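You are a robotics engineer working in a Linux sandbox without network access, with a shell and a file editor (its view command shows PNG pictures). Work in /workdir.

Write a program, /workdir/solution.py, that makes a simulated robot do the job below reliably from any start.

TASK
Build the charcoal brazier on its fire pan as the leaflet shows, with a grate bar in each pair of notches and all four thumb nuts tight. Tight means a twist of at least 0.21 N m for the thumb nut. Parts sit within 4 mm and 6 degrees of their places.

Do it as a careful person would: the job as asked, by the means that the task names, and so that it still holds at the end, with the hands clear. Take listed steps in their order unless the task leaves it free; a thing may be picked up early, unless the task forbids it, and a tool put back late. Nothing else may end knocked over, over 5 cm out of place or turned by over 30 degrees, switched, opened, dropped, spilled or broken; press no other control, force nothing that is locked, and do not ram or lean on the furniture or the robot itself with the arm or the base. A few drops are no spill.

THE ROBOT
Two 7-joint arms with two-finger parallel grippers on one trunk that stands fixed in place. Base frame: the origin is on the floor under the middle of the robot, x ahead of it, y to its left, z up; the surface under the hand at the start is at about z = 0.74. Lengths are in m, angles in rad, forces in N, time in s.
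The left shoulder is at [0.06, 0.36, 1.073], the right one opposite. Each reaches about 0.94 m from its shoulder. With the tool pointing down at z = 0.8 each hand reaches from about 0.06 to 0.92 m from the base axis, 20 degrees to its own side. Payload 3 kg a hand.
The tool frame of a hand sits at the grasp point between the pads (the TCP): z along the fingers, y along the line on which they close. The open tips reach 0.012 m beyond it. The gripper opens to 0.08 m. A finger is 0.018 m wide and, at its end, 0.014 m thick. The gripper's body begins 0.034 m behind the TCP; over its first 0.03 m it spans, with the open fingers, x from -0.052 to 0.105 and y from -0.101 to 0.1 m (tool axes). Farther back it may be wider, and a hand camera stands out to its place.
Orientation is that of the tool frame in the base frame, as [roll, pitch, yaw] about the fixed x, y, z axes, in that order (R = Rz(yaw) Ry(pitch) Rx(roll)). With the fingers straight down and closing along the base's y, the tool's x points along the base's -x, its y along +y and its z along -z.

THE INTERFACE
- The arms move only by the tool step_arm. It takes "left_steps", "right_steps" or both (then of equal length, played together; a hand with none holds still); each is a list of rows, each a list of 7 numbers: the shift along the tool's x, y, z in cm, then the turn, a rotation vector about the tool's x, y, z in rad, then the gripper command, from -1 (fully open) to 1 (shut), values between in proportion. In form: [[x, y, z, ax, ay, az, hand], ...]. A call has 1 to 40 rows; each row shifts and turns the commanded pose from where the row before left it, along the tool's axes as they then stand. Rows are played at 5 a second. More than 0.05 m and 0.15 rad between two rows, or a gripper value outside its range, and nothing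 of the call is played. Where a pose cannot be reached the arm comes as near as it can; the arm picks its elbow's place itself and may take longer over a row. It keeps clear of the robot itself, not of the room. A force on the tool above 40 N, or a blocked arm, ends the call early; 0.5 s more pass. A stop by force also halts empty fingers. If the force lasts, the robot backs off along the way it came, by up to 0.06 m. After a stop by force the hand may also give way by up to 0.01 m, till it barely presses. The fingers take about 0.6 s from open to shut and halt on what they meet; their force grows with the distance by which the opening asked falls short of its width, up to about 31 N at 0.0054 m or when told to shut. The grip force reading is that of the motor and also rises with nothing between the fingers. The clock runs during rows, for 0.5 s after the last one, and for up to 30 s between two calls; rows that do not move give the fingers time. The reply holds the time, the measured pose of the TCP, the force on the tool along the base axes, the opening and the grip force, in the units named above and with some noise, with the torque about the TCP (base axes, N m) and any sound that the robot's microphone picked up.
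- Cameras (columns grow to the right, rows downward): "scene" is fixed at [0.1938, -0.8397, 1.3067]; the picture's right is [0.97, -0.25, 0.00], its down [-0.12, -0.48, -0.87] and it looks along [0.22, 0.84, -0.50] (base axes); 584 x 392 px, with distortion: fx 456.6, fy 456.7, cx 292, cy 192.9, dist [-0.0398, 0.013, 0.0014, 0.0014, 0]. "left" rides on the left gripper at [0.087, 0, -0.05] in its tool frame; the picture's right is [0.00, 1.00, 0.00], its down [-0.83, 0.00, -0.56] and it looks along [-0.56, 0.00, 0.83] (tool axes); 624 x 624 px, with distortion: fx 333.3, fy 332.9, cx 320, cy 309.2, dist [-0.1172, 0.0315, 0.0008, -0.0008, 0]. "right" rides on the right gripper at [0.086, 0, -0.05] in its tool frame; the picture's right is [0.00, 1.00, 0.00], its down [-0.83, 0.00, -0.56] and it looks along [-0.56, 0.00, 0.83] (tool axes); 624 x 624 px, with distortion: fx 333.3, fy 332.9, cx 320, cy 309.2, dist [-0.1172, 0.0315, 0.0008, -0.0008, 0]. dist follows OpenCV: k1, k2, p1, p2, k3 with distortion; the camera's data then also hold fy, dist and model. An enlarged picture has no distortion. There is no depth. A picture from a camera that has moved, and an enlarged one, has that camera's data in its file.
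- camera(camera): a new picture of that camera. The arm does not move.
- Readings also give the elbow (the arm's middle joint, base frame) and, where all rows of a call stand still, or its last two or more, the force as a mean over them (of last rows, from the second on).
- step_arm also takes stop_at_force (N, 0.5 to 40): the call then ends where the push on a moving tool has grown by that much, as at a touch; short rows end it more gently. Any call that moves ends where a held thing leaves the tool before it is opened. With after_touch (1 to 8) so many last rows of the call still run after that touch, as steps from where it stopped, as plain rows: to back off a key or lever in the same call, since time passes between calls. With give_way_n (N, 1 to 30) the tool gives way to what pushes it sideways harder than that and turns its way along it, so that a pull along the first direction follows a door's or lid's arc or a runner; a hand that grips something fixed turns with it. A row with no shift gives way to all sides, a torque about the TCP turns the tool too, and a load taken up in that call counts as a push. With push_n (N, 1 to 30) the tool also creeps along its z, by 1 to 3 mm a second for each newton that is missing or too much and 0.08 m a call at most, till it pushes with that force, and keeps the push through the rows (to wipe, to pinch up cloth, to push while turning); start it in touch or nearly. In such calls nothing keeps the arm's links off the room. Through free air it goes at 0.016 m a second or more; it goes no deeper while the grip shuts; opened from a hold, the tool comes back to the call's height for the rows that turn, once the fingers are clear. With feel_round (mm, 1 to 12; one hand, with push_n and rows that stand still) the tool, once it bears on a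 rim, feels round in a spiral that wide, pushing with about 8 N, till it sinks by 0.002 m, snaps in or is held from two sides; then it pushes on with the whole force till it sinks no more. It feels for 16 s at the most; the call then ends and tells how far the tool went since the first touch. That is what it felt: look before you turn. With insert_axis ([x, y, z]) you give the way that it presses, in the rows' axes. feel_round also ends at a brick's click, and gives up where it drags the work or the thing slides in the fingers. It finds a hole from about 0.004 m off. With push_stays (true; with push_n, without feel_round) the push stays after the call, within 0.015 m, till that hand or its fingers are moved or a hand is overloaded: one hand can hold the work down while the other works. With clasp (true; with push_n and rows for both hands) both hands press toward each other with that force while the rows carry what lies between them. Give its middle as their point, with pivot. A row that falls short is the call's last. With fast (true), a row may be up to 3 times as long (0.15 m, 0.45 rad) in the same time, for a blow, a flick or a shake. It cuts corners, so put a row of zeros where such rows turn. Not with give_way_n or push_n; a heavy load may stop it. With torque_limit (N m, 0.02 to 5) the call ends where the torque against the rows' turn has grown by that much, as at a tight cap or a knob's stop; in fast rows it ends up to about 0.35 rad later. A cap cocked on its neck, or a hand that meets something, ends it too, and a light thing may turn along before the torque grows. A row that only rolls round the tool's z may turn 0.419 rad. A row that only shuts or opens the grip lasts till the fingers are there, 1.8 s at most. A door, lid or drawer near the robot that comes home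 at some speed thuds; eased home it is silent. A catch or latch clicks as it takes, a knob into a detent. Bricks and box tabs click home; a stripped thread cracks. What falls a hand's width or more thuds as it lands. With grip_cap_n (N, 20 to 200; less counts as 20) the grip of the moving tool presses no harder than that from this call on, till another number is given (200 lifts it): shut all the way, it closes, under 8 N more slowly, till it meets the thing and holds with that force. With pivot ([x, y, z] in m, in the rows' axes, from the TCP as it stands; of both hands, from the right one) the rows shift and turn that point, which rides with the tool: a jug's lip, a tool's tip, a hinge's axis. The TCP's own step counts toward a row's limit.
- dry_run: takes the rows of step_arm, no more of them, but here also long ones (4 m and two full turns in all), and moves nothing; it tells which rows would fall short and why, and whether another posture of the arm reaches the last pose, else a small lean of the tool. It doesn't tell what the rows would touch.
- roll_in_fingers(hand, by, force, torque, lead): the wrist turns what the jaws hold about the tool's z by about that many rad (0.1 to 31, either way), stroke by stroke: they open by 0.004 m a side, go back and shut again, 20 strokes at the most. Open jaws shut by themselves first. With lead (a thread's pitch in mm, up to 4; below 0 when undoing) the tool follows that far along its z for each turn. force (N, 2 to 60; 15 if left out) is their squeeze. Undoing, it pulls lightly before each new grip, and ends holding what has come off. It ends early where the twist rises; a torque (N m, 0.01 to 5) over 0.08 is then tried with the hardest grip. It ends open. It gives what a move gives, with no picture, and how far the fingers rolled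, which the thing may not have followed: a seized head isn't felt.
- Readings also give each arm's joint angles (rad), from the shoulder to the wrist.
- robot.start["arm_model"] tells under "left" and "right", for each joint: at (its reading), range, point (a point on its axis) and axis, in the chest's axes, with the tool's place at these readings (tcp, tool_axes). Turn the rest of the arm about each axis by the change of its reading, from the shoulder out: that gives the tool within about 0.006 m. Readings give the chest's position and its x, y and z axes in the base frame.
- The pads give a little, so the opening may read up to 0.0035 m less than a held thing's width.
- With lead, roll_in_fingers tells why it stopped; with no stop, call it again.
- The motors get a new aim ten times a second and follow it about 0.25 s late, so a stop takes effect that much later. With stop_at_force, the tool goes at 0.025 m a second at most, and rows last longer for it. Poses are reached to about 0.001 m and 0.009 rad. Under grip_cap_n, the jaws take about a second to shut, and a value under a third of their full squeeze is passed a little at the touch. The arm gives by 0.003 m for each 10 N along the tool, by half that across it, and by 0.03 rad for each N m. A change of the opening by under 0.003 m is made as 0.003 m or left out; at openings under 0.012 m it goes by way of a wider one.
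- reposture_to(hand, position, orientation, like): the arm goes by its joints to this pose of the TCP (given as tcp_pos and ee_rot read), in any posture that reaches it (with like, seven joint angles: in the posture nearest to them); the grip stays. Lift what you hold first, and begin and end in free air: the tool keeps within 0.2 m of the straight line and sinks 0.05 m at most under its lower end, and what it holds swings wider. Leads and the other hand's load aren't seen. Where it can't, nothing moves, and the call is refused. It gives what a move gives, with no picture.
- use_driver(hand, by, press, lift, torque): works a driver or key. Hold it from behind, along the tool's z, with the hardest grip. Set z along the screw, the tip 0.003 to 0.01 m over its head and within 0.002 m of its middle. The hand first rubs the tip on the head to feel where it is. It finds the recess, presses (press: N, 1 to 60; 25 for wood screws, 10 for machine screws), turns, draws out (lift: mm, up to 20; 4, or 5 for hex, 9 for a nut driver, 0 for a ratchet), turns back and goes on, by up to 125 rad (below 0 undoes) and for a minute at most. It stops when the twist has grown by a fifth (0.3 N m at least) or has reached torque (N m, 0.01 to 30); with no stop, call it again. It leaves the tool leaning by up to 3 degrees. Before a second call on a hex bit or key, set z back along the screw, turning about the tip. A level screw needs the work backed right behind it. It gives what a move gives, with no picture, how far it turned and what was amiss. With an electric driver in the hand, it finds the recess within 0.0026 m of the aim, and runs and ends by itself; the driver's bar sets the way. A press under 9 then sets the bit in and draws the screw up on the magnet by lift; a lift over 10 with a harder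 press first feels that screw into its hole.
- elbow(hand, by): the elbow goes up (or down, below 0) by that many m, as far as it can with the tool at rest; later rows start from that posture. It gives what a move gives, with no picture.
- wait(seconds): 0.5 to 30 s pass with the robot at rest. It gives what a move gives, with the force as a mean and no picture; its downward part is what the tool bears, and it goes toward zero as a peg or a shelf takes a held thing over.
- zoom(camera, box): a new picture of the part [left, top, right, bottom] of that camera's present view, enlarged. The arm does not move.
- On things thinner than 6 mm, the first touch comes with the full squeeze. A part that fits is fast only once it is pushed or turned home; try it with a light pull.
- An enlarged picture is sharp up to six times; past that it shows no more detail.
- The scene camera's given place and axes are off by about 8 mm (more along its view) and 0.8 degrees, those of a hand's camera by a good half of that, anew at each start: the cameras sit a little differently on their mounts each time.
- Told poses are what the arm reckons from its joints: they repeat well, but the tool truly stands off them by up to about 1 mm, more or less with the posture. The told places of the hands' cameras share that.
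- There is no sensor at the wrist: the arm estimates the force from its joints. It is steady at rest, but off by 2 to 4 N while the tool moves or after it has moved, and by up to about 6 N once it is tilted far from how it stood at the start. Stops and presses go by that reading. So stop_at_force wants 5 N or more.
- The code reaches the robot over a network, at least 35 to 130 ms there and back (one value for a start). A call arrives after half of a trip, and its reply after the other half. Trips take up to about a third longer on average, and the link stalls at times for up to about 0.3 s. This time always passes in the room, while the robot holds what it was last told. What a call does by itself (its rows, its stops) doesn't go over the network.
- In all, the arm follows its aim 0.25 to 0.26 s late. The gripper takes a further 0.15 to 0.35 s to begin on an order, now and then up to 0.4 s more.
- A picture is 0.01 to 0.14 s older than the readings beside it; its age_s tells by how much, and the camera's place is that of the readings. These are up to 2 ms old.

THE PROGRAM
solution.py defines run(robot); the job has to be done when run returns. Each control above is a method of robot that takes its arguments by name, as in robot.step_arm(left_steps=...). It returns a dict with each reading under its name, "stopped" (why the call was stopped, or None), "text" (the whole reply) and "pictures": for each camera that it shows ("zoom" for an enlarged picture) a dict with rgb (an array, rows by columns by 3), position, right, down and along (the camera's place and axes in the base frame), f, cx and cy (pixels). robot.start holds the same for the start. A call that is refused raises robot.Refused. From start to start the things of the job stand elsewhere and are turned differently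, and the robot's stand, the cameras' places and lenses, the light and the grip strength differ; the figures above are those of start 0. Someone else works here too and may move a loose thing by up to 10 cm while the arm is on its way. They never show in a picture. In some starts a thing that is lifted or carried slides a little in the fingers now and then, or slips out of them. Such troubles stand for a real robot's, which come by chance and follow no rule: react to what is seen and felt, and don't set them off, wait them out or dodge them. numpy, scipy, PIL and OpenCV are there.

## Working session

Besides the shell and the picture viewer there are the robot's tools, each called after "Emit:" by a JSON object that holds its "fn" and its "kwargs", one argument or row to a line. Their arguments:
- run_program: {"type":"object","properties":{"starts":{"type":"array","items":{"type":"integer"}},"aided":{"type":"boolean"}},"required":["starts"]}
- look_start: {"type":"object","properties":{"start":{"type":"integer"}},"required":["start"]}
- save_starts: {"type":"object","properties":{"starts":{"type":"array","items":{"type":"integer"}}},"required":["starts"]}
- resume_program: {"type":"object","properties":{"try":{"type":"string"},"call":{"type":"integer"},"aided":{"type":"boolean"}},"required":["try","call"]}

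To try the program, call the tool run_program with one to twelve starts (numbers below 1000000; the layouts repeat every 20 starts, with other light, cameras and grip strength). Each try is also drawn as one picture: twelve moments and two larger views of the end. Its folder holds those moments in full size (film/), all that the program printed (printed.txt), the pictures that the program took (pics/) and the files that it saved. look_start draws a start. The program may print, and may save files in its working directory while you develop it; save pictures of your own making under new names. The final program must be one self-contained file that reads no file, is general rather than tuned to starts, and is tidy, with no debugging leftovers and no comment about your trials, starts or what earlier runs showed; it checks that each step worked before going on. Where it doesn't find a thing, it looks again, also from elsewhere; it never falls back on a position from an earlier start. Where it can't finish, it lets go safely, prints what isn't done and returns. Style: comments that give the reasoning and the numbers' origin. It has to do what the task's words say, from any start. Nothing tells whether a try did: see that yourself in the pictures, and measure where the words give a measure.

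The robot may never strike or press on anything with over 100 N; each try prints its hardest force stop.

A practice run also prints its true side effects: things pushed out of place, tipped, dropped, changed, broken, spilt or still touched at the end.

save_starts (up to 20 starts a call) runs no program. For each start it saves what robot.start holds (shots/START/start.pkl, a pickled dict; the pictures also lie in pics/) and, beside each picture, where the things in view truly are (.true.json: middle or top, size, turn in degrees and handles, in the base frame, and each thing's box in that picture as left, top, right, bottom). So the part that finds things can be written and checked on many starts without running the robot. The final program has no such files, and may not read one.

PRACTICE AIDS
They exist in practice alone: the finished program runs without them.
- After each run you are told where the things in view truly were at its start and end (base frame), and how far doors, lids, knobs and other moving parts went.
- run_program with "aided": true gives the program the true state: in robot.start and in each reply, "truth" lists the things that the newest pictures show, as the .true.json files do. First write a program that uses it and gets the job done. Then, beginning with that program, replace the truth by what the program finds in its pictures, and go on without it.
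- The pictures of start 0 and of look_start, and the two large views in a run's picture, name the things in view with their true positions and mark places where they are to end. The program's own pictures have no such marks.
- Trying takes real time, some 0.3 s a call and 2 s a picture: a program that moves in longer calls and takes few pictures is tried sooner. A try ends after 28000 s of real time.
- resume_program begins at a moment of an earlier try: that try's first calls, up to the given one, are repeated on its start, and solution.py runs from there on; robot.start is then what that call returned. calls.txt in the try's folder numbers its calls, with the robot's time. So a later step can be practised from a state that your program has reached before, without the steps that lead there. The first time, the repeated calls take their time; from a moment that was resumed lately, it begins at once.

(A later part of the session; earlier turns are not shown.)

```bash
cd /workdir && cat src/a_*.py src/b_*.py
```

```text
"""Build the charcoal brazier on its fire pan, in the order of the leaflet.

The hand cameras are first calibrated on the pan's four studs. Each part is then found by
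matching its edges, gripped where the hand has room, measured in the fingers, lowered into
its place under a force limit, and looked at again before the next one is fetched.

Lengths are in m, angles in rad. A pose is a 4 x 4 matrix. A part's frame lies in its middle,
x along it and z up. The hand's frame is the tool's, turned over so that z points to the wrist.
"""
import copy
import itertools

import cv2
import numpy as np
from scipy.optimize import least_squares
from scipy.spatial.transform import Rotation

MM = 0.001
TABLE_Z = 0.74


class Trouble(Exception):
    """A step did not work out; the text says how."""


# ---------------------------------------------------------------- geometry

def pose(x=0.0, y=0.0, z=0.0, yaw=0.0, tilt=0.0, lean=0.0):
    """Turned by yaw about z, then by tilt about the new y, then by lean about the new x."""
    T = np.eye(4)
    T[:3, :3] = Rotation.from_euler("ZYX", [yaw, tilt, lean]).as_matrix()
    T[:3, 3] = x, y, z
    return T


def angles(T):
    return Rotation.from_matrix(T[:3, :3]).as_euler("ZYX")


def yaw_of(T):
    return np.arctan2(T[1, 0], T[0, 0])


def wrap(angle, period=2 * np.pi):
    return (angle + period / 2) % period - period / 2


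def inv(T):
    return np.linalg.inv(T)


def apply(T, points):
    return np.asarray(points) @ T[:3, :3].T + T[:3, 3]


def shift(T, offset):
    """The pose moved along the base axes."""
    return pose(*offset) @ T


def nudge(step):
    """The pose (or stack of poses) for [shift, rotation vector]."""
    step = np.asarray(step, float)
    T = np.zeros(step.shape[:-1] + (4, 4))
    T[..., :3, :3] = Rotation.from_rotvec(step[..., 3:]).as_matrix()
    T[..., :3, 3], T[..., 3, 3] = step[..., :3], 1
    return T


def apart(A, B):
    """Distance and angle between two poses."""
    return np.linalg.norm(A[:3, 3] - B[:3, 3]), Rotation.from_matrix(A[:3, :3].T @ B[:3, :3]).magnitude()


def box(x, y, z):
    """Lower and upper corner, from ranges in mm; one number stands for plus and minus it."""
    return np.array([(-r, r) if np.isscalar(r) else sorted(r) for r in (x, y, z)], float).T * MM


def box_distance(points, bounds):
    """Signed distance of points from a box."""
    out = np.maximum(bounds[0] - points, points - bounds[1])
    return np.linalg.norm(np.maximum(out, 0), axis=-1) + np.minimum(out.max(axis=-1), 0)


def box_hides(points, eye, bounds):
    """Which points the box hides from the eye. It is shrunk so as to spare its own surface."""
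    ray = eye - points
    ray = np.where(np.abs(ray) < 1e-9, 1e-9, ray)
    a, b = (bounds[0] + 0.2 * MM - points) / ray, (bounds[1] - 0.2 * MM - points) / ray
    return np.maximum(np.minimum(a, b).max(axis=-1), 0) < np.minimum(np.maximum(a, b).min(axis=-1), 1)


def box_skin(bounds, gap=6 * MM):
    """Points all over the surface of a box."""
    axes = [np.linspace(lo, hi, int((hi - lo) / gap) + 2) for lo, hi in bounds.T]
    grid = np.stack(np.meshgrid(*axes), -1).reshape(-1, 3)
    return grid[box_distance(grid, bounds) > -1e-9]


# ---------------------------------------------------------------- the parts' shapes

def line(corners, gap, closed=True):
    """Samples [point, tangent] along a polyline given in mm."""
    corners = np.array(corners, float)
    rows = []
    for a, b in zip(corners, np.roll(corners, -1, 0) if closed else corners[1:]):
        length = np.linalg.norm(b - a)
        count = max(1, round(length / gap))
        rows += [np.r_[(a + (b - a) * (i + 0.5) / count) * MM, (b - a) / length] for i in range(count)]
    return np.array(rows)


def ring(radius, z, count, x=0.0):
    """Samples [point, tangent] round a level circle given in mm."""
    t = np.linspace(0, 2 * np.pi, count, endpoint=False)
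    return np.c_[(x + radius * np.cos(t)) * MM, radius * np.sin(t) * MM, np.full(count, z * MM),
                 -np.sin(t), np.cos(t), np.zeros(count)]


def oblong(x0, x1, y, z, gap):
    return line([(x0, -y, z), (x1, -y, z), (x1, y, z), (x0, y, z)], gap)


def box_edges(x0, x1, y, z, gap):
    uprights = [line([(u, v, -z), (u, v, z)], gap, False) for u in (x0, x1) for v in (-y, y)]
    return np.vstack([oblong(x0, x1, y, z, gap), oblong(x0, x1, y, -z, gap)] + uprights)


class Shape:
    """What is known of a kind of thing: its sharp edges, its bulk as boxes, and the turn about
    z after which it looks the same. A round thing has a drum (radius and height of its foot,
    then of its top, in mm), whose outline depends on where it is seen from. The tint (log of red
    and of blue over green) is given where edges alone could be taken for a shadow's. seen is the
    score that a close look has to reach. A long part has the edges of its end at -x listed apart."""

    def __init__(self, name, edges, boxes, period, drum=None, tint=None, seen=0.45, end=None):
        self.name, self.edges, self.boxes = name, np.vstack(edges), boxes
        self.period, self.drum, self.tint, self.seen = period, drum, tint, seen
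        self.end = end and np.vstack(end)
        self.half = np.abs(boxes).max(axis=(0, 1))
        self.skin = np.vstack([box_skin(b) for b in boxes])
        if drum:
            self.skin = self.skin[np.hypot(*self.skin[:, :2].T) < 1.15 * drum[0] * MM]

    def with_edges(self, edges):
        other = copy.copy(self)
        other.edges = edges
        return other

    def seen_from(self, eye):
        """The edge samples that the thing does not itself hide from an eye in its own frame."""
        if self.drum:
            radius, bottom, top_radius, top = self.drum
            side = np.array([-eye[1], eye[0]]) / np.hypot(*eye[:2])
            foot = ring(radius, bottom, 32)
            flanks = [line([(*u * radius, bottom), (*u * top_radius, top)], 2.5, False) for u in (side, -side)]
            return np.vstack([self.edges, foot[foot[:, :2] @ eye[:2] > (radius * MM) ** 2]] + flanks)
        hidden = np.any([box_hides(self.edges[:, :3], eye, b) for b in self.boxes], axis=0)
        return self.edges[~hidden]


def moved(edges, T):
    return np.c_[apply(T, edges[:, :3]), edges[:, 3:] @ T[:3, :3].T]


def post_shape():
    """26 mm square, 90 mm tall, bore 9 mm. Each face has a groove 6 mm deep and 3.7 mm wide,
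    which flares to 7 mm at the top."""
    face = [line([(13, -13, 45), (13, -3.5, 45), (7, -3.5, 45), (7, 3.5, 45), (13, 3.5, 45), (13, 13, 45)], 2, False),
            line([(13, -13, 45), (13, -13, -45), (13, -1.85, -45), (13, -1.85, 41)], 6, False),
            line([(13, 13, -45), (13, 1.85, -45), (13, 1.85, 41)], 6, False)]
    faces = [moved(np.vstack(face), pose(yaw=i * np.pi / 2)) for i in range(4)]
    return Shape("post", faces + [ring(4.5, 45, 16)], [box(13, 13, 45)], np.pi / 2)


def plate_shape(name, half, notches=(), vents=()):
    """2.5 mm sheet, 86 mm tall, corners cut by 3 mm. Notches are 11 mm wide and 10.5 mm deep and
    flare by 2 mm; vents are 8 mm wide."""
    top = [(-half, 40), (3 - half, 43)]
    for x in notches:
        top += [(x - 7.5, 43), (x - 5.5, 40), (x - 5.5, 32.5), (x + 5.5, 32.5), (x + 5.5, 40), (x + 7.5, 43)]
    top += [(half - 3, 43), (half, 40)]
    outline = top + [(half, -40), (half - 3, -43), (3 - half, -43), (-half, -40)]
    edges = [line([(x, y, z) for x, z in outline], 4) for y in (-1.25, 1.25)]
    edges += [line([(x, -1.25, z), (x, 1.25, z)], 0.8, False) for x, z in top]
    edges += [line([(x + u, y, -17), (x + u, y, 17)], 11, False) for x in vents for u in (-4, 4) for y in (-1.25, 1.25)]
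    ends = [3 - half] + [x + u for x in notches for u in (-7.5, 7.5)] + [half - 3]
    teeth = [box(span, 1.25, (32, 43)) for span in zip(ends[::2], ends[1::2])]
    end = [line([(8 - half, y, 43), (3 - half, y, 43), (-half, y, 40)], 0.7, False) for y in (-1.25, 1.25)]
    end += [line([(-half, -1.25, 40), (-half, 1.25, 40)], 0.2, False)]
    # Crosswise samples beyond the end count against any place where the long edges go on.
    end += [line([(-half - x, y - 0.1, 40), (-half - x, y + 0.1, 40)], 1, False) for x in range(2, 7) for y in (-1.25, 1.25)]
    return Shape(name, edges, [box(half, 1.25, (-43, 32.5))] + teeth, np.pi, seen=0.27, end=end)


# All sizes were measured in pictures of the parts, rectified with a calibrated camera.
NOTCHES = (-60, -20, 20, 60)
POST = post_shape()
WIND = plate_shape("vented wind plate", 107, vents=range(-72, 73, 24))
SIDE = plate_shape("notched side plate", 87, notches=NOTCHES)
BAR = Shape("grate bar", [box_edges(-118, 118, 5, 5, 6), box_edges(-124, -118, 8, 8, 3), box_edges(118, 124, 8, 8, 3)],
            [box(118, 5, 5), box((-124, -118), 8, 8), box((118, 124), 8, 8)], np.pi, tint=(0, 0),
            end=[oblong(-124, -118, 8, 8, 1)])
RAIL = Shape("top rail", [box_edges(-108, 108, 13, 4, 5), ring(4.7, 4, 16, -95), ring(4.7, 4, 16, 95)],
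             [box(108, 13, 4)], np.pi, tint=(-0.5, -0.27), end=[ring(4.7, 4, 40, -95)])
# A nut's knurled head is a cone, which hides the collar that it stands on.
NUT = Shape("thumb nut", [ring(12.9, 7, 40), ring(4.3, 7, 24)], [box(14, 14, 7)], 0, drum=(13.8, -2.3, 12.9, 7))
# A stud's frame lies in its tip: a flat of 6 mm, chamfered to 8 mm, then the bright thread.
STUD = Shape("stud", [ring(3, 0, 40), ring(4, -1, 16)], [box(4, 4, (-114, 0))], 0, drum=(4, -14, 4, -1))
# The pan's frame lies on the table under its middle, y along its longer side.
PAN = Shape("fire pan", [oblong(-114, 114, 134, 31, 6)], [box(114, 134, (0, 24))]
            + [box((s * 110, s * 114), 134, (0, 31)) for s in (-1, 1)]
            + [box(114, (s * 130, s * 134), (0, 31)) for s in (-1, 1)], np.pi)
STUD_XY = np.array([(-95, -115), (-95, 115), (95, -115), (95, 115)]) * MM
STUD_TOP = 138 * MM
PAN_FLOOR = 24 * MM
# The rack's frame lies on the table too; its four slots are 45 mm apart and end 8 mm above it.
RACK = Shape("rack", [oblong(-70, 70, 85.5, 22, 6)], [box(70, 85.5, (0, 22))], 2 * np.pi)
SLOTS = [(shape, pose(0, y * MM, 51 * MM)) for shape, y in ((SIDE, -67.5), (SIDE, -22.5), (WIND, 22.5), (WIND, 67.5))]
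# The leaflet is an A3 card that stands on its long edge, 55 degrees steep.
LEAFLET = Shape("leaflet", [oblong(-148.5, 148.5, 210, 0, 12)], [box(148.5, 210, (-2, 0))], 2 * np.pi)
LEAFLET_STANCE = pose(tilt=np.radians(-55)) @ pose(0.1485)


def group(name, members):
    """One shape made of several, each given with its pose."""
    boxes = [np.sort(apply(T, bounds), axis=0) for shape, T in members for bounds in shape.boxes]
    return Shape(name, [moved(shape.edges, T) for shape, T in members], boxes, 2 * np.pi)


# A post that has fallen over has its top at +x. The flare of the upper groove tells the ends apart.
TOPPLED = pose(tilt=np.pi / 2)
FALLEN = group("fallen post", [(POST, TOPPLED)])
FLARE = FALLEN.with_edges(np.vstack([line(ends, 0.2, False) for s in (-1, 1) for ends in (
    [(42.5, s * 2.5, 13), (44.5, s * 3.3, 13)], [(-42.5, s * 1.85, 13), (-44.5, s * 1.85, 13)])]))


class Thing:
    """A shape at a pose in the base frame."""

    def __init__(self, shape, T):
        self.shape, self.T = shape, T

    @property
    def at(self):
        return self.T[:3, 3]

    def hides(self, points, eye):
        back = inv(self.T)
        points, eye = apply(back, points), apply(back, eye)
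        return np.any([box_hides(points, eye, b) for b in self.shape.boxes], axis=0)

    def distance(self, points):
        points = apply(inv(self.T), points)
        return np.min([box_distance(points, b) for b in self.shape.boxes], axis=0)

    def touches(self, other, margin):
        return self.distance(apply(other.T, other.shape.skin)).min() < margin


# The places of the parts in the pan's frame, in the leaflet's order. A bar lies 10.5 mm deep in its
# notches, a rail on the 90 mm posts, a nut on the 8 mm rail.
PLACES = [Thing(shape, pose(x, y, PAN_FLOOR + z * MM, yaw)) for shape, spots, z, yaw in (
    (POST, STUD_XY[[3, 1, 2, 0]], 45, 0),
    (WIND, [(95 * MM, 0), (-95 * MM, 0)], 43, np.pi / 2),
    (SIDE, [(0, 115 * MM), (0, -115 * MM)], 43, 0),
    (BAR, [(x * MM, 0) for x in NOTCHES[::-1]], 80.5, np.pi / 2),
    (RAIL, [(0, -115 * MM), (0, 115 * MM)], 94, 0),
    (NUT, STUD_XY[[1, 3, 2, 0]], 105, 0)) for x, y in spots]


def studs_of(pan):
    return [Thing(STUD, pan.T @ pose(x, y, STUD_TOP)) for x, y in STUD_XY]


def hand_boxes(opening):
    """The hand in its own frame, after the robot's description: the fingers (which thicken
    toward their roots), the body, a box on its back, the camera and the wrist."""
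    inner = opening / MM / 2
    fingers = [box(width, (s * inner, s * (inner + thick)), z) for s in (-1, 1)
               for width, thick, z in ((9, 14, (-12, 8)), (10, 21, (8, 20)), (11, 27, (20, 34)))]
    return fingers + [box(31, 102, (34, 135)), box((31, 52), 20, (34, 75)), box((-106, -31), 16, (39, 105)),
                      box(52, 52, (85, 260))]


# ---------------------------------------------------------------- seeing

def edge_field(rgb, blur):
    """The direction of the edges in a picture as (cos, sin) of the doubled angle. Taken from
    the logarithm of the colours and saturating at a step of some 10 %, it is nearly the same
    in sun and shade, and it averages to zero over grain."""
    image = np.log(cv2.GaussianBlur(rgb.astype(np.float32), (0, 0), blur) + 20)
    gx, gy = cv2.Sobel(image, -1, 1, 0) / 8, cv2.Sobel(image, -1, 0, 1) / 8
    xx, yy, xy = (gx * gx).sum(2), (gy * gy).sum(2), (gx * gy).sum(2)
    return np.dstack([xx - yy, 2 * xy]) / (xx + yy + (0.04 / max(blur, 1)) ** 2)[..., None]


def doubled(tangents):
    """What edge_field shows on an edge that runs along these directions of the picture."""
    u, v = tangents[..., 0], tangents[..., 1]
    return np.stack([v * v - u * u, -2 * u * v], -1) / (u * u + v * v + 1e-12)[..., None]


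def sample(image, uv):
    uv = np.clip(uv, -9, 9999).astype(np.float32)
    return cv2.remap(image, uv[..., 0], uv[..., 1], cv2.INTER_LINEAR, borderMode=cv2.BORDER_REPLICATE)


class View:
    """A picture of a hand's camera, with where the camera truly was."""

    def __init__(self, picture, arm):
        self.rgb, self.arm = picture["rgb"], arm
        self.f = np.array([picture["f"], picture.get("fy", picture["f"])])
        self.centre = np.array([picture["cx"], picture["cy"]])
        self.dist = picture.get("dist")
        self.told = np.eye(4)
        axes = np.array([picture[key] for key in ("right", "down", "along")]).T
        self.told[:3, :3], self.told[:3, 3] = Rotation.from_matrix(axes).as_matrix(), picture["position"]
        self.told_hand, self.joint_axes, self.opening = arm.told, arm.joint_axes(), arm.opening
        self.fields = {}
        self.correct(arm.errors)

    def correct(self, errors):
        """Apply a calibration: six errors of the camera's mount, then those of the arm."""
        arm_error = nudge(errors[6:] @ self.joint_axes)
        self.T, self.hand = arm_error @ self.told @ nudge(errors[:6]), arm_error @ self.told_hand
        self.eye = self.T[:3, 3]

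    def project(self, points):
        local = (points - self.eye) @ self.T[:3, :3]
        depth = np.maximum(local[..., 2], 1e-3)
        x, y = np.clip(local[..., 0] / depth, -2, 2), np.clip(local[..., 1] / depth, -2, 2)
        if self.dist is not None:
            k1, k2, p1, p2, k3 = self.dist
            r2 = x * x + y * y
            k = 1 + r2 * (k1 + r2 * (k2 + r2 * k3))
            x, y = (x * k + 2 * p1 * x * y + p2 * (r2 + 2 * x * x),
                    y * k + p1 * (r2 + 2 * y * y) + 2 * p2 * x * y)
        return np.stack([x, y], -1) * self.f + self.centre

    def scale(self, points):
        """Pixels to the metre at these points."""
        return self.f[0] / np.maximum((points - self.eye) @ self.T[:3, 2], 1e-3)

    def shows(self, points, screens=()):
        """Which points lie in the picture, hidden neither by the hand nor by the screens."""
        uv = self.project(points)
        seen = np.all((uv > 4) & (uv < np.array(self.rgb.shape[1::-1]) - 5), axis=-1)
        back = inv(self.hand)
        local, eye = apply(back, points), apply(back, self.eye)
        for bounds in hand_boxes(self.opening)[:7]:
            seen &= ~box_hides(local, eye, bounds + [[-MM], [MM]])
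        for thing in screens:
            seen &= ~thing.hides(points, self.eye)
        return seen

    def field(self, blur):
        blur = 2 ** (round(2 * np.log2(max(blur, 0.7))) / 2)
        if blur not in self.fields:
            self.fields[blur] = edge_field(self.rgb, blur)
        return self.fields[blur]

    def edges_of(self, shape, T, screens=()):
        """The edge samples of a thing that this picture should show, in the thing's frame."""
        edges = shape.seen_from(apply(inv(T), self.eye))
        return edges[self.shows(apply(T, edges[:, :3]), screens)]

    def trace(self, edges, poses):
        """Where edge samples fall in the picture, and their directions there, for a stack of poses."""
        R, p = np.swapaxes(poses[..., :3, :3], -1, -2), poses[..., None, :3, 3]
        points = edges[:, :3] @ R + p
        uv = self.project(points)
        return uv, self.project(points + edges[:, 3:] @ R * 1e-4) - uv

    def agreement(self, edges, poses, blur):
        """For each pose and sample: 1 where the picture has an edge that way, about 0 by chance."""
        uv, along = self.trace(edges, poses)
        field = self.field(blur * np.median(self.scale(apply(poses[0], edges[:, :3]))))
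        return (sample(field, uv) * doubled(along)).sum(-1)

    def nearest_edges(self, edges, T, reach):
        """For each sample the strongest edge within reach across it: its pixel, normal and weight."""
        uv, along = self.trace(edges, T)
        normal = along[:, ::-1] * [1, -1] / (np.linalg.norm(along, axis=1)[:, None] + 1e-12)
        span = np.maximum(reach * self.scale(apply(T, edges[:, :3])), 1.5)
        steps = np.linspace(-1.2, 1.2, 25)
        image = np.log(cv2.GaussianBlur(self.rgb.astype(np.float32), (0, 0), max(0.7, np.median(span) / 8)) + 20)
        profile = sample(image, uv[:, None] + normal[:, None] * (span[:, None] * steps)[..., None])
        slope = np.linalg.norm(profile[:, 2:] - profile[:, :-2], axis=2)
        best = (np.sqrt(slope) * np.exp(-0.5 * steps[1:-1] ** 2)).argmax(1).clip(2, 20)
        around = best[:, None] + np.arange(-2, 3)
        peak = np.take_along_axis(slope, around, 1) ** 2 + 1e-12
        offset = (peak * steps[1:-1][around]).sum(1) / peak.sum(1) * span
        return uv + normal * offset[:, None], normal, np.minimum(np.sqrt(peak.sum(1)) / 0.08, 1)


def fit(views, shape, T, freedom, screens=(), about=None, step=MM):
    """Fit a thing's edges to pictures. freedom gives how far it may be off in each of x, y, z
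    and the turns about them, in the frame about (its own, if none is given). A grid search
    with that step finds the place, least squares on the edges refines it. Returns the pose
    and how well its edges agree with the pictures, from about 0 to 1."""
    about = T if about is None else about
    inside, freedom = inv(about) @ T, np.array(freedom, float)
    free = np.flatnonzero(freedom)
    lever = np.linalg.norm(apply(inside, shape.edges[:, :3]), axis=1).mean()
    unit = np.r_[np.ones(3), np.full(3, 1 / lever)]

    def posed(x):
        full = np.zeros(np.shape(x)[:-1] + (6,))
        full[..., free] = x * unit[free]
        return about @ nudge(full) @ inside

    def visible(at):
        pairs = [(view, view.edges_of(shape, at, screens)) for view in views]
        return [(view, edges) for view, edges in pairs if len(edges) >= 3]

    x, span = np.zeros(len(free)), freedom[free] / unit[free]
    while True:
        # Where the grid would be too large, a coarser one is searched first.
        coarse = max(step, (np.prod(2 * span + step) / 6000) ** (1 / len(free)))
        counts = np.ceil(span / coarse)
        grid = x + np.array(list(itertools.product(*[np.arange(-n, n + 1) for n in counts]))) * coarse
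        pairs = visible(posed(x))
        if not pairs:
            return T, 0.0
        poses = posed(grid)
        thin = 1 + sum(len(edges) for _, edges in pairs) // 250
        x = grid[sum(view.agreement(edges[::thin], poses, coarse / 2).sum(1) for view, edges in pairs).argmax()]
        if coarse <= step:
            break
        span = np.minimum(span, 2 * coarse)

    for reach in (1.5 * step, step, 0.6 * step):
        at = posed(x)
        found = [(view, edges, *view.nearest_edges(edges, at, reach), view.scale(apply(at, edges[:, :3])))
                 for view, edges in visible(at)]

        def misfit(trial, start=x, found=found):
            trial_pose = posed(trial)
            rows = [((view.project(apply(trial_pose, edges[:, :3])) - pixel) * normal).sum(1) * weight / scale
                    for view, edges, pixel, normal, weight, scale in found]
            return np.concatenate(rows + [0.2 * (trial - start)]) / reach

        x = least_squares(misfit, x, bounds=(x - 2 * reach, x + 2 * reach), loss="cauchy", f_scale=0.25,
                          x_scale=MM, max_nfev=12).x
    return posed(x), score(views, shape, posed(x), screens, step / 3)


def score(views, shape, T, screens=(), blur=MM / 3):
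    """How well the pictures agree with a thing at that pose, from about 0 to 1."""
    pairs = [(view, view.edges_of(shape, T, screens)) for view in views]
    marks = [view.agreement(edges, T[None], blur)[0] for view, edges in pairs if len(edges) >= 3]
    return float(np.concatenate(marks).mean()) if marks else 0.0


class Plan:
    """Pictures rectified onto a level plane and merged. Edges that truly lie at that height
    fall together, all others fade."""

    def __init__(self, views, z, low, high, pixel):
        self.low, self.pixel = np.array(low, float), pixel
        xs, ys = np.arange(low[0], high[0], pixel), np.arange(low[1], high[1], pixel)
        points = np.dstack(np.meshgrid(xs, ys) + (np.full((len(ys), len(xs)), z),))
        self.field, total = np.zeros(points.shape[:2] + (2,), np.float32), np.full(points.shape[:2], 1e-3, np.float32)
        for view in views:
            sparse = points[::4, ::4]
            rays = sparse - view.eye
            # Steep, near views show the most.
            weight = view.shows(sparse) * (rays[..., 2] / np.linalg.norm(rays, axis=2)) ** 4
            weight = cv2.resize(cv2.erode(weight.astype(np.float32), np.ones((3, 3))), points.shape[1::-1])
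            blur = max(0.01, 0.4 * pixel * view.f[0] / (view.eye[2] - z) - 0.4)
            flat = sample(cv2.GaussianBlur(view.rgb, (0, 0), blur), view.project(points))
            self.field += edge_field(flat, 0.7) * weight[..., None]
            total += weight
        self.field /= total[..., None]

    def matches(self, edges, yaws, count, spacing):
        """The best places for a level outline, as (x, y, yaw), no two within spacing."""
        best, best_yaw = np.full(self.field.shape[:2], -1.0), np.zeros(self.field.shape[:2])
        for yaw in yaws:
            R = pose(yaw=yaw)[:2, :2]
            spots = edges[:, :2] @ R.T / self.pixel
            middle = np.ceil(np.abs(spots).max(0)).astype(int) + 1
            corner, rest = np.floor(spots).astype(int) + middle, spots % 1
            kernel = np.zeros((*(2 * middle[::-1] + 1), 2), np.float32)
            for du, dv in itertools.product((0, 1), repeat=2):
                share = np.abs(1 - du - rest[:, 0]) * np.abs(1 - dv - rest[:, 1]) / len(edges)
                np.add.at(kernel, (corner[:, 1] + dv, corner[:, 0] + du), doubled(edges[:, 3:5] @ R.T) * share[:, None])
            match = sum(cv2.filter2D(self.field[..., i], -1, kernel[..., i], borderType=cv2.BORDER_CONSTANT) for i in (0, 1))
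            best_yaw[match > best] = yaw
            best = np.maximum(best, match)
        places = []
        for _ in range(count):
            v, u = np.unravel_index(best.argmax(), best.shape)
            places.append((*(self.low + np.array([u, v]) * self.pixel), best_yaw[v, u]))
            spread = pose(yaw=best_yaw[v, u])[:2, :2] @ (np.array([[1, 1, -1, -1], [1, -1, -1, 1]]) * np.array(spacing)[:, None])
            cv2.fillConvexPoly(best, np.round(spread.T / self.pixel + [u, v]).astype(np.int32), -1.0)
        return places
```

```bash
cd /workdir && cat src/c_*.py src/d_*.py src/e_*.py
```

```text
# ---------------------------------------------------------------- moving

OVER = np.diag([-1.0, 1.0, -1.0])  # from the tool's axes to the hand's and back
OPEN = 0.08
LOW = TABLE_Z + 0.15  # nothing but the leaflet stands taller than this
CRUISE = 1.1  # at this height the hand and what it holds pass over everything, the leaflet included
CAMERA = pose(-0.087, 0, 0.05)  # the camera's place on the hand


class Arm:
    """One arm. Its poses are the hand's true ones, as far as the calibration tells them."""

    def __init__(self, robot, side):
        self.robot, self.side = robot, side
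        self.sign = 1 if side == "left" else -1
        self.model = robot.start["arm_model"][side]
        self.chest = np.array(robot.start["chest position"])
        self.shoulder = self.chest + self.model["point"][0]
        self.errors = np.zeros(14)
        self.held = None  # the thing in the fingers, with its pose in the hand's frame
        self.gripped = 0.0  # the opening when it was taken
        self.read(robot.start)
        self.asked = min(self.opening, OPEN)

    def read(self, reply):
        self.told = np.eye(4)
        self.told[:3, :3] = Rotation.from_euler("xyz", reply[self.side + "_ee_rot"]).as_matrix() @ OVER
        self.told[:3, 3] = reply[self.side + "_tcp_pos"]
        self.joints = np.array(reply[self.side + "_joint angles"])
        self.opening = reply[self.side + "_width"]
        self.force = np.array(reply[self.side + "_contact_force"])
        self.torque = np.array(reply[self.side + "_ft_torque"])
        return reply

    def joint_axes(self):
        """For each joint, the [shift, turn] in the base frame that one radian of it gives the hand;
        last, that of the whole arm standing higher."""
        T, twists = pose(*self.chest), []
        for axis, point, turn in zip(self.model["axis"], self.model["point"], self.joints - self.model["at"]):
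            direction = T[:3, :3] @ axis
            twists.append(np.r_[np.cross(apply(T, point), direction), direction])
            T = T @ pose(*point) @ nudge(np.r_[0, 0, 0, np.array(axis) * turn]) @ inv(pose(*point))
        return np.array(twists + [[0, 0, 1, 0, 0, 0]])

    @property
    def T(self):
        return nudge(self.errors[6:] @ self.joint_axes()) @ self.told

    def wrist_roll(self, T):
        """The last joint's angle from the middle of its range, roughly, for a hand that points down."""
        bearing = np.arctan2(*(T[:3, 3] - self.shoulder)[1::-1])
        return wrap(self.sign * (yaw_of(T) - bearing) - np.mean(self.model["range"][6]))

    def radius(self, T):
        """How far out from the shoulder the wrist stands, which is 0.21 m behind the grasp point."""
        return np.linalg.norm((apply(T, [0, 0, 0.21]) - self.shoulder)[:2])

    def strain(self, T):
        """0 for the most comfortable pose, 1 at the ends of the wrist's roll and of the arm's reach."""
        return np.linalg.norm([self.wrist_roll(T) / 2.7, (self.radius(T) - 0.535) / 0.28], 4)

    def between(self, A, B, stride, swing=0.14):
        """Poses from A to B, A left out. The yaw goes the way round that the wrist allows."""
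        turn = angles(B) - angles(A)
        rolled = self.sign * (self.wrist_roll(B) - self.wrist_roll(A))
        turn[0] = rolled + wrap(turn[0] - rolled)
        count = int(max(np.linalg.norm(B[:3, 3] - A[:3, 3]) / stride, np.abs(turn).sum() / swing)) + 1
        return [pose(*(A[:3, 3] + (B[:3, 3] - A[:3, 3]) * k), *(angles(A) + turn * k))
                for k in np.arange(1, count + 1) / count]

    def rows(self, targets, stride, swing=0.14, start=None):
        poses = [self.T if start is None else start]
        for target in targets:
            poses += self.between(poses[-1], target, stride, swing)
        steps = [inv(A) @ B for A, B in zip(poses, poses[1:])]
        return [[*(OVER @ S[:3, 3] * 100), *(OVER @ Rotation.from_matrix(S[:3, :3]).as_rotvec()), self.command()]
                for S in steps]

    def command(self):
        return 1 - 2 * self.asked / OPEN

    def play(self, rows, **options):
        """Play rows; returns why they were stopped, or None."""
        for first in range(0, len(rows), 40):
            chunk = [[float(value) for value in row] for row in rows[first:first + 40]]
            reply = self.read(self.robot.step_arm(**{self.side + "_steps": chunk}, **options))
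            if self.held and self.opening < self.gripped / 2:
                name, self.held = self.held.shape.name, None
                raise Trouble(f"the {name} slipped out of the fingers")
            if reply["stopped"]:
                return reply["stopped"].split(";")[0]
            if "out of reach" in reply["text"]:
                raise Trouble(f"the {self.side} arm could not reach where it was sent")
        return None

    def still(self, count):
        return [[0, 0, 0, 0, 0, 0, self.command()]] * count

    def move(self, *targets, stride=0.04, start=None, **options):
        # The row at rest lets the arm catch up, so that a picture taken next fits the readings.
        stopped = self.play(self.rows(targets, stride, start=start) + self.still(1), **options)
        if stopped:
            raise Trouble(f"the {self.side} arm was stopped: {stopped}")

    def rise(self, by, stride=0.04):
        self.move(shift(self.T, [0, 0, max(by, 0)]), stride=stride)

    def approach(self, target, heights):
        """Come down over a target in stages. The joints' friction leaves the hand some 0.5 mm off
        after each, now this way and now that, so only the mean of these errors is corrected.
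        Returns the pose from which the next rows are to be reckoned."""
        start = self.T
        for count, height in enumerate(heights, 2):
            stage = shift(target, [0, 0, height])
            self.move(stage, stride=5 * MM, start=start, stop_at_force=10)
            error = inv(stage) @ self.T
            start = stage @ nudge(np.r_[error[:3, 3], Rotation.from_matrix(error[:3, :3]).as_rotvec()] / (count - 1))
        return start

    def reaches(self, *targets):
        rows = [[float(value) for value in row] for row in self.rows(targets, 0.3, 0.8)]
        try:
            return "every row is in reach" in self.robot.dry_run(**{self.side + "_steps": rows})["text"]
        except self.robot.Refused:  # the way is too long to be tried
            return False

    def unwind(self):
        """Go back by the joints to the posture of the start, from wherever the arm is caught."""
        start = self.robot.start
        self.read(self.robot.reposture_to(hand=self.side, position=[*start[self.side + "_tcp_pos"][:2], CRUISE],
                                          orientation=start[self.side + "_ee_rot"], like=start[self.side + "_joint angles"]))

    def grip(self, opening):
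        self.asked = opening
        return self.play(self.still(3))

    def roll(self, by, torque):
        """Turn a nut down its thread, stroke by stroke, till it takes that torque; ends open."""
        reply = self.read(self.robot.roll_in_fingers(hand=self.side, by=float(by), force=30, torque=torque, lead=PITCH / MM))
        self.asked = self.opening
        return reply

    def look(self):
        return View(self.robot.camera(camera=self.side)["pictures"][self.side], self)

    def zoom(self, view, points, margin):
        """An enlarged picture of some points and a margin round them, from a view just taken."""
        points = np.reshape(points, (-1, 3))
        size = view.rgb.shape[0]
        uv = view.project(points).clip(0, size)
        # Past six times there is no more detail.
        half = np.clip(np.ptp(uv, axis=0).max() / 2 + margin * view.scale(points).max(), size / 12, size / 2)
        middle = ((uv.min(0) + uv.max(0)) / 2).clip(half, size - half)
        frame = [int(value) for value in (*(middle - half), *(middle + half))]
        return View(self.robot.zoom(camera=self.side, box=frame)["pictures"]["zoom"], self)


def viewpoint(target, distance, yaw=0.0, tilt=0.0, lean=0.0, up=0.2):
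    """The hand's pose that has the target at a distance before the camera, a little above the
    picture's middle, where the fingers do not hide it. The camera looks 0.6 rad off the tool's z."""
    turned = pose(0, 0, 0, yaw, tilt, lean)
    sight = turned[:3, :3] @ [np.sin(0.6 - up), 0, -np.cos(0.6 - up)]
    return shift(turned, np.asarray(target) - distance * sight) @ inv(CAMERA)


def calibrate(arm, pan, sightings):
    """Solve for the errors of the arm's camera and joints, and for the pan's place, such that
    the stud tips fall on the pixels where they were seen. Returns each sighting's misfit."""
    spread = np.r_[np.full(3, 6 * MM), np.full(3, 0.01), np.full(7, 0.002), MM, 0.05, 0.05, 0.2]
    start = pan.T

    def misfit(x):
        x = x * spread
        pan.T = pose(*(start[:2, 3] + x[14:16]), TABLE_Z, yaw_of(start) + x[16])
        tips = [stud.at for stud in studs_of(pan)]
        rows = []
        for view, index, pixel in sightings:
            view.correct(x[:14])
            rows.append((view.project(tips[index]) - pixel) / view.scale(tips[index]))
        return np.array(rows)

    def cost(x):
        # A sighting is good to about 0.15 mm; one that is far off is a false match and counts little.
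        rows = misfit(x) / (0.15 * MM)
        size = np.linalg.norm(rows, axis=1, keepdims=True) + 1e-9
        return np.r_[(rows / size * np.sqrt(2 * soft ** 2 * (np.hypot(1, size / soft) - 1))).ravel(), x]

    x = np.r_[arm.errors, 0, 0, 0] / spread
    for soft in (10, 1):
        x = least_squares(cost, x, max_nfev=25).x
    arm.errors = (x * spread)[:14]
    return np.linalg.norm(misfit(x), axis=1)


def place_pan(pan, sightings):
    """The pan's pose from sightings of its studs, and how many of them agree with it. The height
    is given some play, since the told place of the camera is off by up to 1 mm."""
    def posed(x, rise=0.0):
        return pose(*(pan.at[:2] + x[:2]), TABLE_Z + rise, yaw_of(pan.T) + x[2] / 0.15)

    def misfit(x):
        tips = [stud.at for stud in studs_of(Thing(PAN, posed(x, x[3])))]
        rows = [(view.project(tips[i]) - pixel) / view.scale(tips[i]) for view, i, pixel in sightings]
        return np.r_[np.ravel(rows), 0.2 * x[3]]

    result = least_squares(misfit, np.zeros(4), loss="soft_l1", f_scale=0.2 * MM, x_scale=MM)
    return posed(result.x), np.sum(np.linalg.norm(result.fun[:-1].reshape(-1, 2), axis=1) < 0.7 * MM)


# ---------------------------------------------------------------- finding things

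BENCH = (0.15, -0.68), (0.92, 0.75)  # the part of the table that the arms can work on
SEEN = 0.5  # true parts score 0.6 to 0.9, chance matches up to 0.4
FAINT = 0.35  # the same limit for large outlines, which chance matches far worse


def tint_error(views, thing):
    """How far the colour along a thing's middle line is from its kind's."""
    points = apply(thing.T, np.linspace(-0.8, 0.8, 30)[:, None] * [thing.shape.half[0], 0, 0])
    colours = [sample(view.rgb, view.project(points)[None])[0][view.shows(points)] for view in views]
    colours = np.log(np.vstack(colours) + 5.0)
    if len(colours) == 0:
        return 0.0
    return np.linalg.norm(np.median(colours[:, [0, 2]] - colours[:, [1]], axis=0) - thing.shape.tint)


def search(views, shape, stance, count, screens):
    """The likeliest places, with their scores, of a thing that rests as stance says (its pose
    at x = y = yaw = 0). Its top outline proposes places, a fit of all its edges judges them."""
    edges = moved(shape.edges, stance)
    level = edges[np.abs(edges[:, 5]) < 0.1]
    top = np.median(level[level[:, 2] > level[:, 2].max() - 3.5 * MM, 2])
    outline = level[np.abs(level[:, 2] - top) < MM]
    half = np.abs(outline[:, :2]).max(axis=0)
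    pixel = 1.5 * MM if half.max() < 0.06 else 2 * MM
    turn = 1.3 * pixel / half.max()
    yaws = np.arange(0, shape.period, turn) if shape.period else [0]
    found = []
    for x, y, yaw in Plan(views, top, *BENCH, pixel).matches(outline, yaws, 2 * count + 5, np.maximum(half / 2, 4 * MM)):
        place = pose(x, y, 0, yaw)
        freedom = [max(2 * MM, half[0] / 15), 2 * MM, 0, 0, 0, turn if shape.period else 0]
        T, mark = fit(views, shape, place @ stance, freedom, screens, about=place, step=1.5 * MM)
        thing = Thing(shape, T)
        if shape.tint is not None:
            # Sun and sky shift a tint by up to 0.15; a shadow on the yellow table is 0.3 off grey.
            mark -= max(0, tint_error(views, thing) - 0.15)
        if not any(screen.touches(thing, -3 * MM) for screen in screens):
            found.append((mark, thing))
    kept = []
    for mark, thing in sorted(found, key=lambda pair: -pair[0]):
        if not any(thing.touches(other, 2 * MM) for _, other in kept):
            kept.append((mark, thing))
    return kept[:count]


def fit_held(views, shape, T, slide):
    """Fit a part in the fingers, given its expected pose in the hand's frame. The fingers centre it
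    across to within the calibration's 1.5 mm; along them it may have slid or pivoted by slide."""
    hand = views[0].hand
    T = hand @ T
    if shape.end is None:
        T, _ = fit(views, shape, T, [slide, 1.5 * MM, slide, 0, 0, 0], about=hand, step=0.6 * MM)
        if slide > 3 * MM:
            T, _ = fit(views, shape, T, [slide, 0, slide, 0, slide / 0.04, 0], about=hand, step=0.6 * MM)
        freedom = [MM / 4, MM / 4, MM / 4, 0.005, 0.005, 0.005 if shape.period else 0]
        T, mark = fit(views, shape, T, freedom, about=hand, step=0.5 * MM)
        return inv(hand) @ T, mark
    # The long edges of the top tell all but the place along them. The end under the camera tells
    # that, and is fitted by itself so as not to be outvoted.
    lengthwise = shape.edges[np.abs(shape.edges[:, 3]) > 0.999]
    ridge = shape.with_edges(lengthwise[np.isclose(lengthwise[:, 2], np.median(lengthwise[lengthwise[:, 2] > 0, 2]))])
    T, _ = fit(views, ridge, T, [0, 1.5 * MM, slide, 0, 0, 0.01], about=hand, step=0.4 * MM)
    T, side_mark = fit(views, ridge, T, [0, MM / 4, slide, 0, slide / 0.05, 0.003], about=hand, step=0.3 * MM)
    T, end_mark = fit(views, shape.with_edges(shape.end), T, [slide + 2 * MM, 0, 0, 0, 0, 0], step=0.3 * MM)
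    return inv(hand) @ T, min(side_mark, end_mark)


class Bench:
    """What is known to stand where."""

    def __init__(self):
        self.pan = self.leaflet = self.rack = None
        self.loose = []
        self.built = []  # with their poses in the pan's frame
        self.slots = list(SLOTS)  # those whose plate is not built in yet

    def brazier(self, finished=False):
        parts = PLACES if finished else self.built
        return [self.pan] + studs_of(self.pan) + [Thing(part.shape, self.pan.T @ part.T) for part in parts]

    def things(self, but=None, finished=False):
        others = [self.leaflet, self.rack] + self.loose
        return (self.brazier(finished) if self.pan else []) + [thing for thing in others if thing not in (None, but)]

    def missing(self, shape):
        return sum(place.shape is shape for place in PLACES) - sum(part.shape is shape for part in self.built)

    def note_built(self, part, origin):
        self.built.append(part)
        if part.shape in (WIND, SIDE):
            emptied = min(self.slots, key=lambda slot: apart(self.rack.T @ slot[1], origin)[0])
            self.slots = [slot for slot in self.slots if slot is not emptied]

    def find_plates(self, views):
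        """The rack with the plates that are still in it. Their thin edges are easily missed, so the
        rack's last place is tried as well."""
        screens, stack = self.brazier(), group("rack", [(RACK, np.eye(4))] + self.slots)
        places = [(thing.T, mark) for mark, thing in search(views, stack, pose(z=TABLE_Z), 4, screens) if mark > FAINT]
        if self.rack:
            places.append(fit(views, stack, self.rack.T, [5 * MM, 5 * MM, 0, 0, 0, 0.05], screens, step=1.5 * MM))
        if not places:
            return []
        self.rack = Thing(RACK, max(places, key=lambda pair: pair[1])[0])
        plates = [Thing(shape, self.rack.T @ T) for shape, T in self.slots]
        return [plate for plate in plates if score(views, plate.shape, plate.T, screens + [self.rack] + plates, MM / 2) > 0.2]

    def update(self, views):
        """Find everything but the pan in pictures of the whole table."""
        # The leaflet is read from the robot's side, so it stands somewhere behind the pan.
        foot = pose(self.pan.at[0] + 0.25, self.pan.at[1], TABLE_Z)
        T, mark = fit(views, LEAFLET, foot @ LEAFLET_STANCE, [0.12, 0.22, 0, 0, 0, 0.4], about=foot, step=3 * MM)
        if mark > FAINT:
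            self.leaflet = Thing(LEAFLET, T)
        self.loose = self.find_plates(views) if self.slots else []
        for shape, kind in ((POST, POST), (FALLEN, POST), (RAIL, RAIL), (BAR, BAR), (NUT, NUT)):
            count = self.missing(kind) - sum(part.shape is kind for part in self.loose)
            if count:
                found = search(views, shape, pose(z=TABLE_Z + shape.half[2]), count, self.things())
                self.loose += [thing for mark, thing in found if mark > SEEN]


def room(boxes, T, things):
    """The least distance between boxes at a pose and some things."""
    points = apply(inv(T), np.vstack([np.zeros((0, 3))] + [apply(thing.T, thing.shape.skin) for thing in things]))
    near = points[box_distance(points, np.array([np.min(boxes, axis=(0, 1)), np.max(boxes, axis=(0, 1))])) < 0.04]
    return min(box_distance(near, bounds).min(initial=0.04) for bounds in boxes)
```

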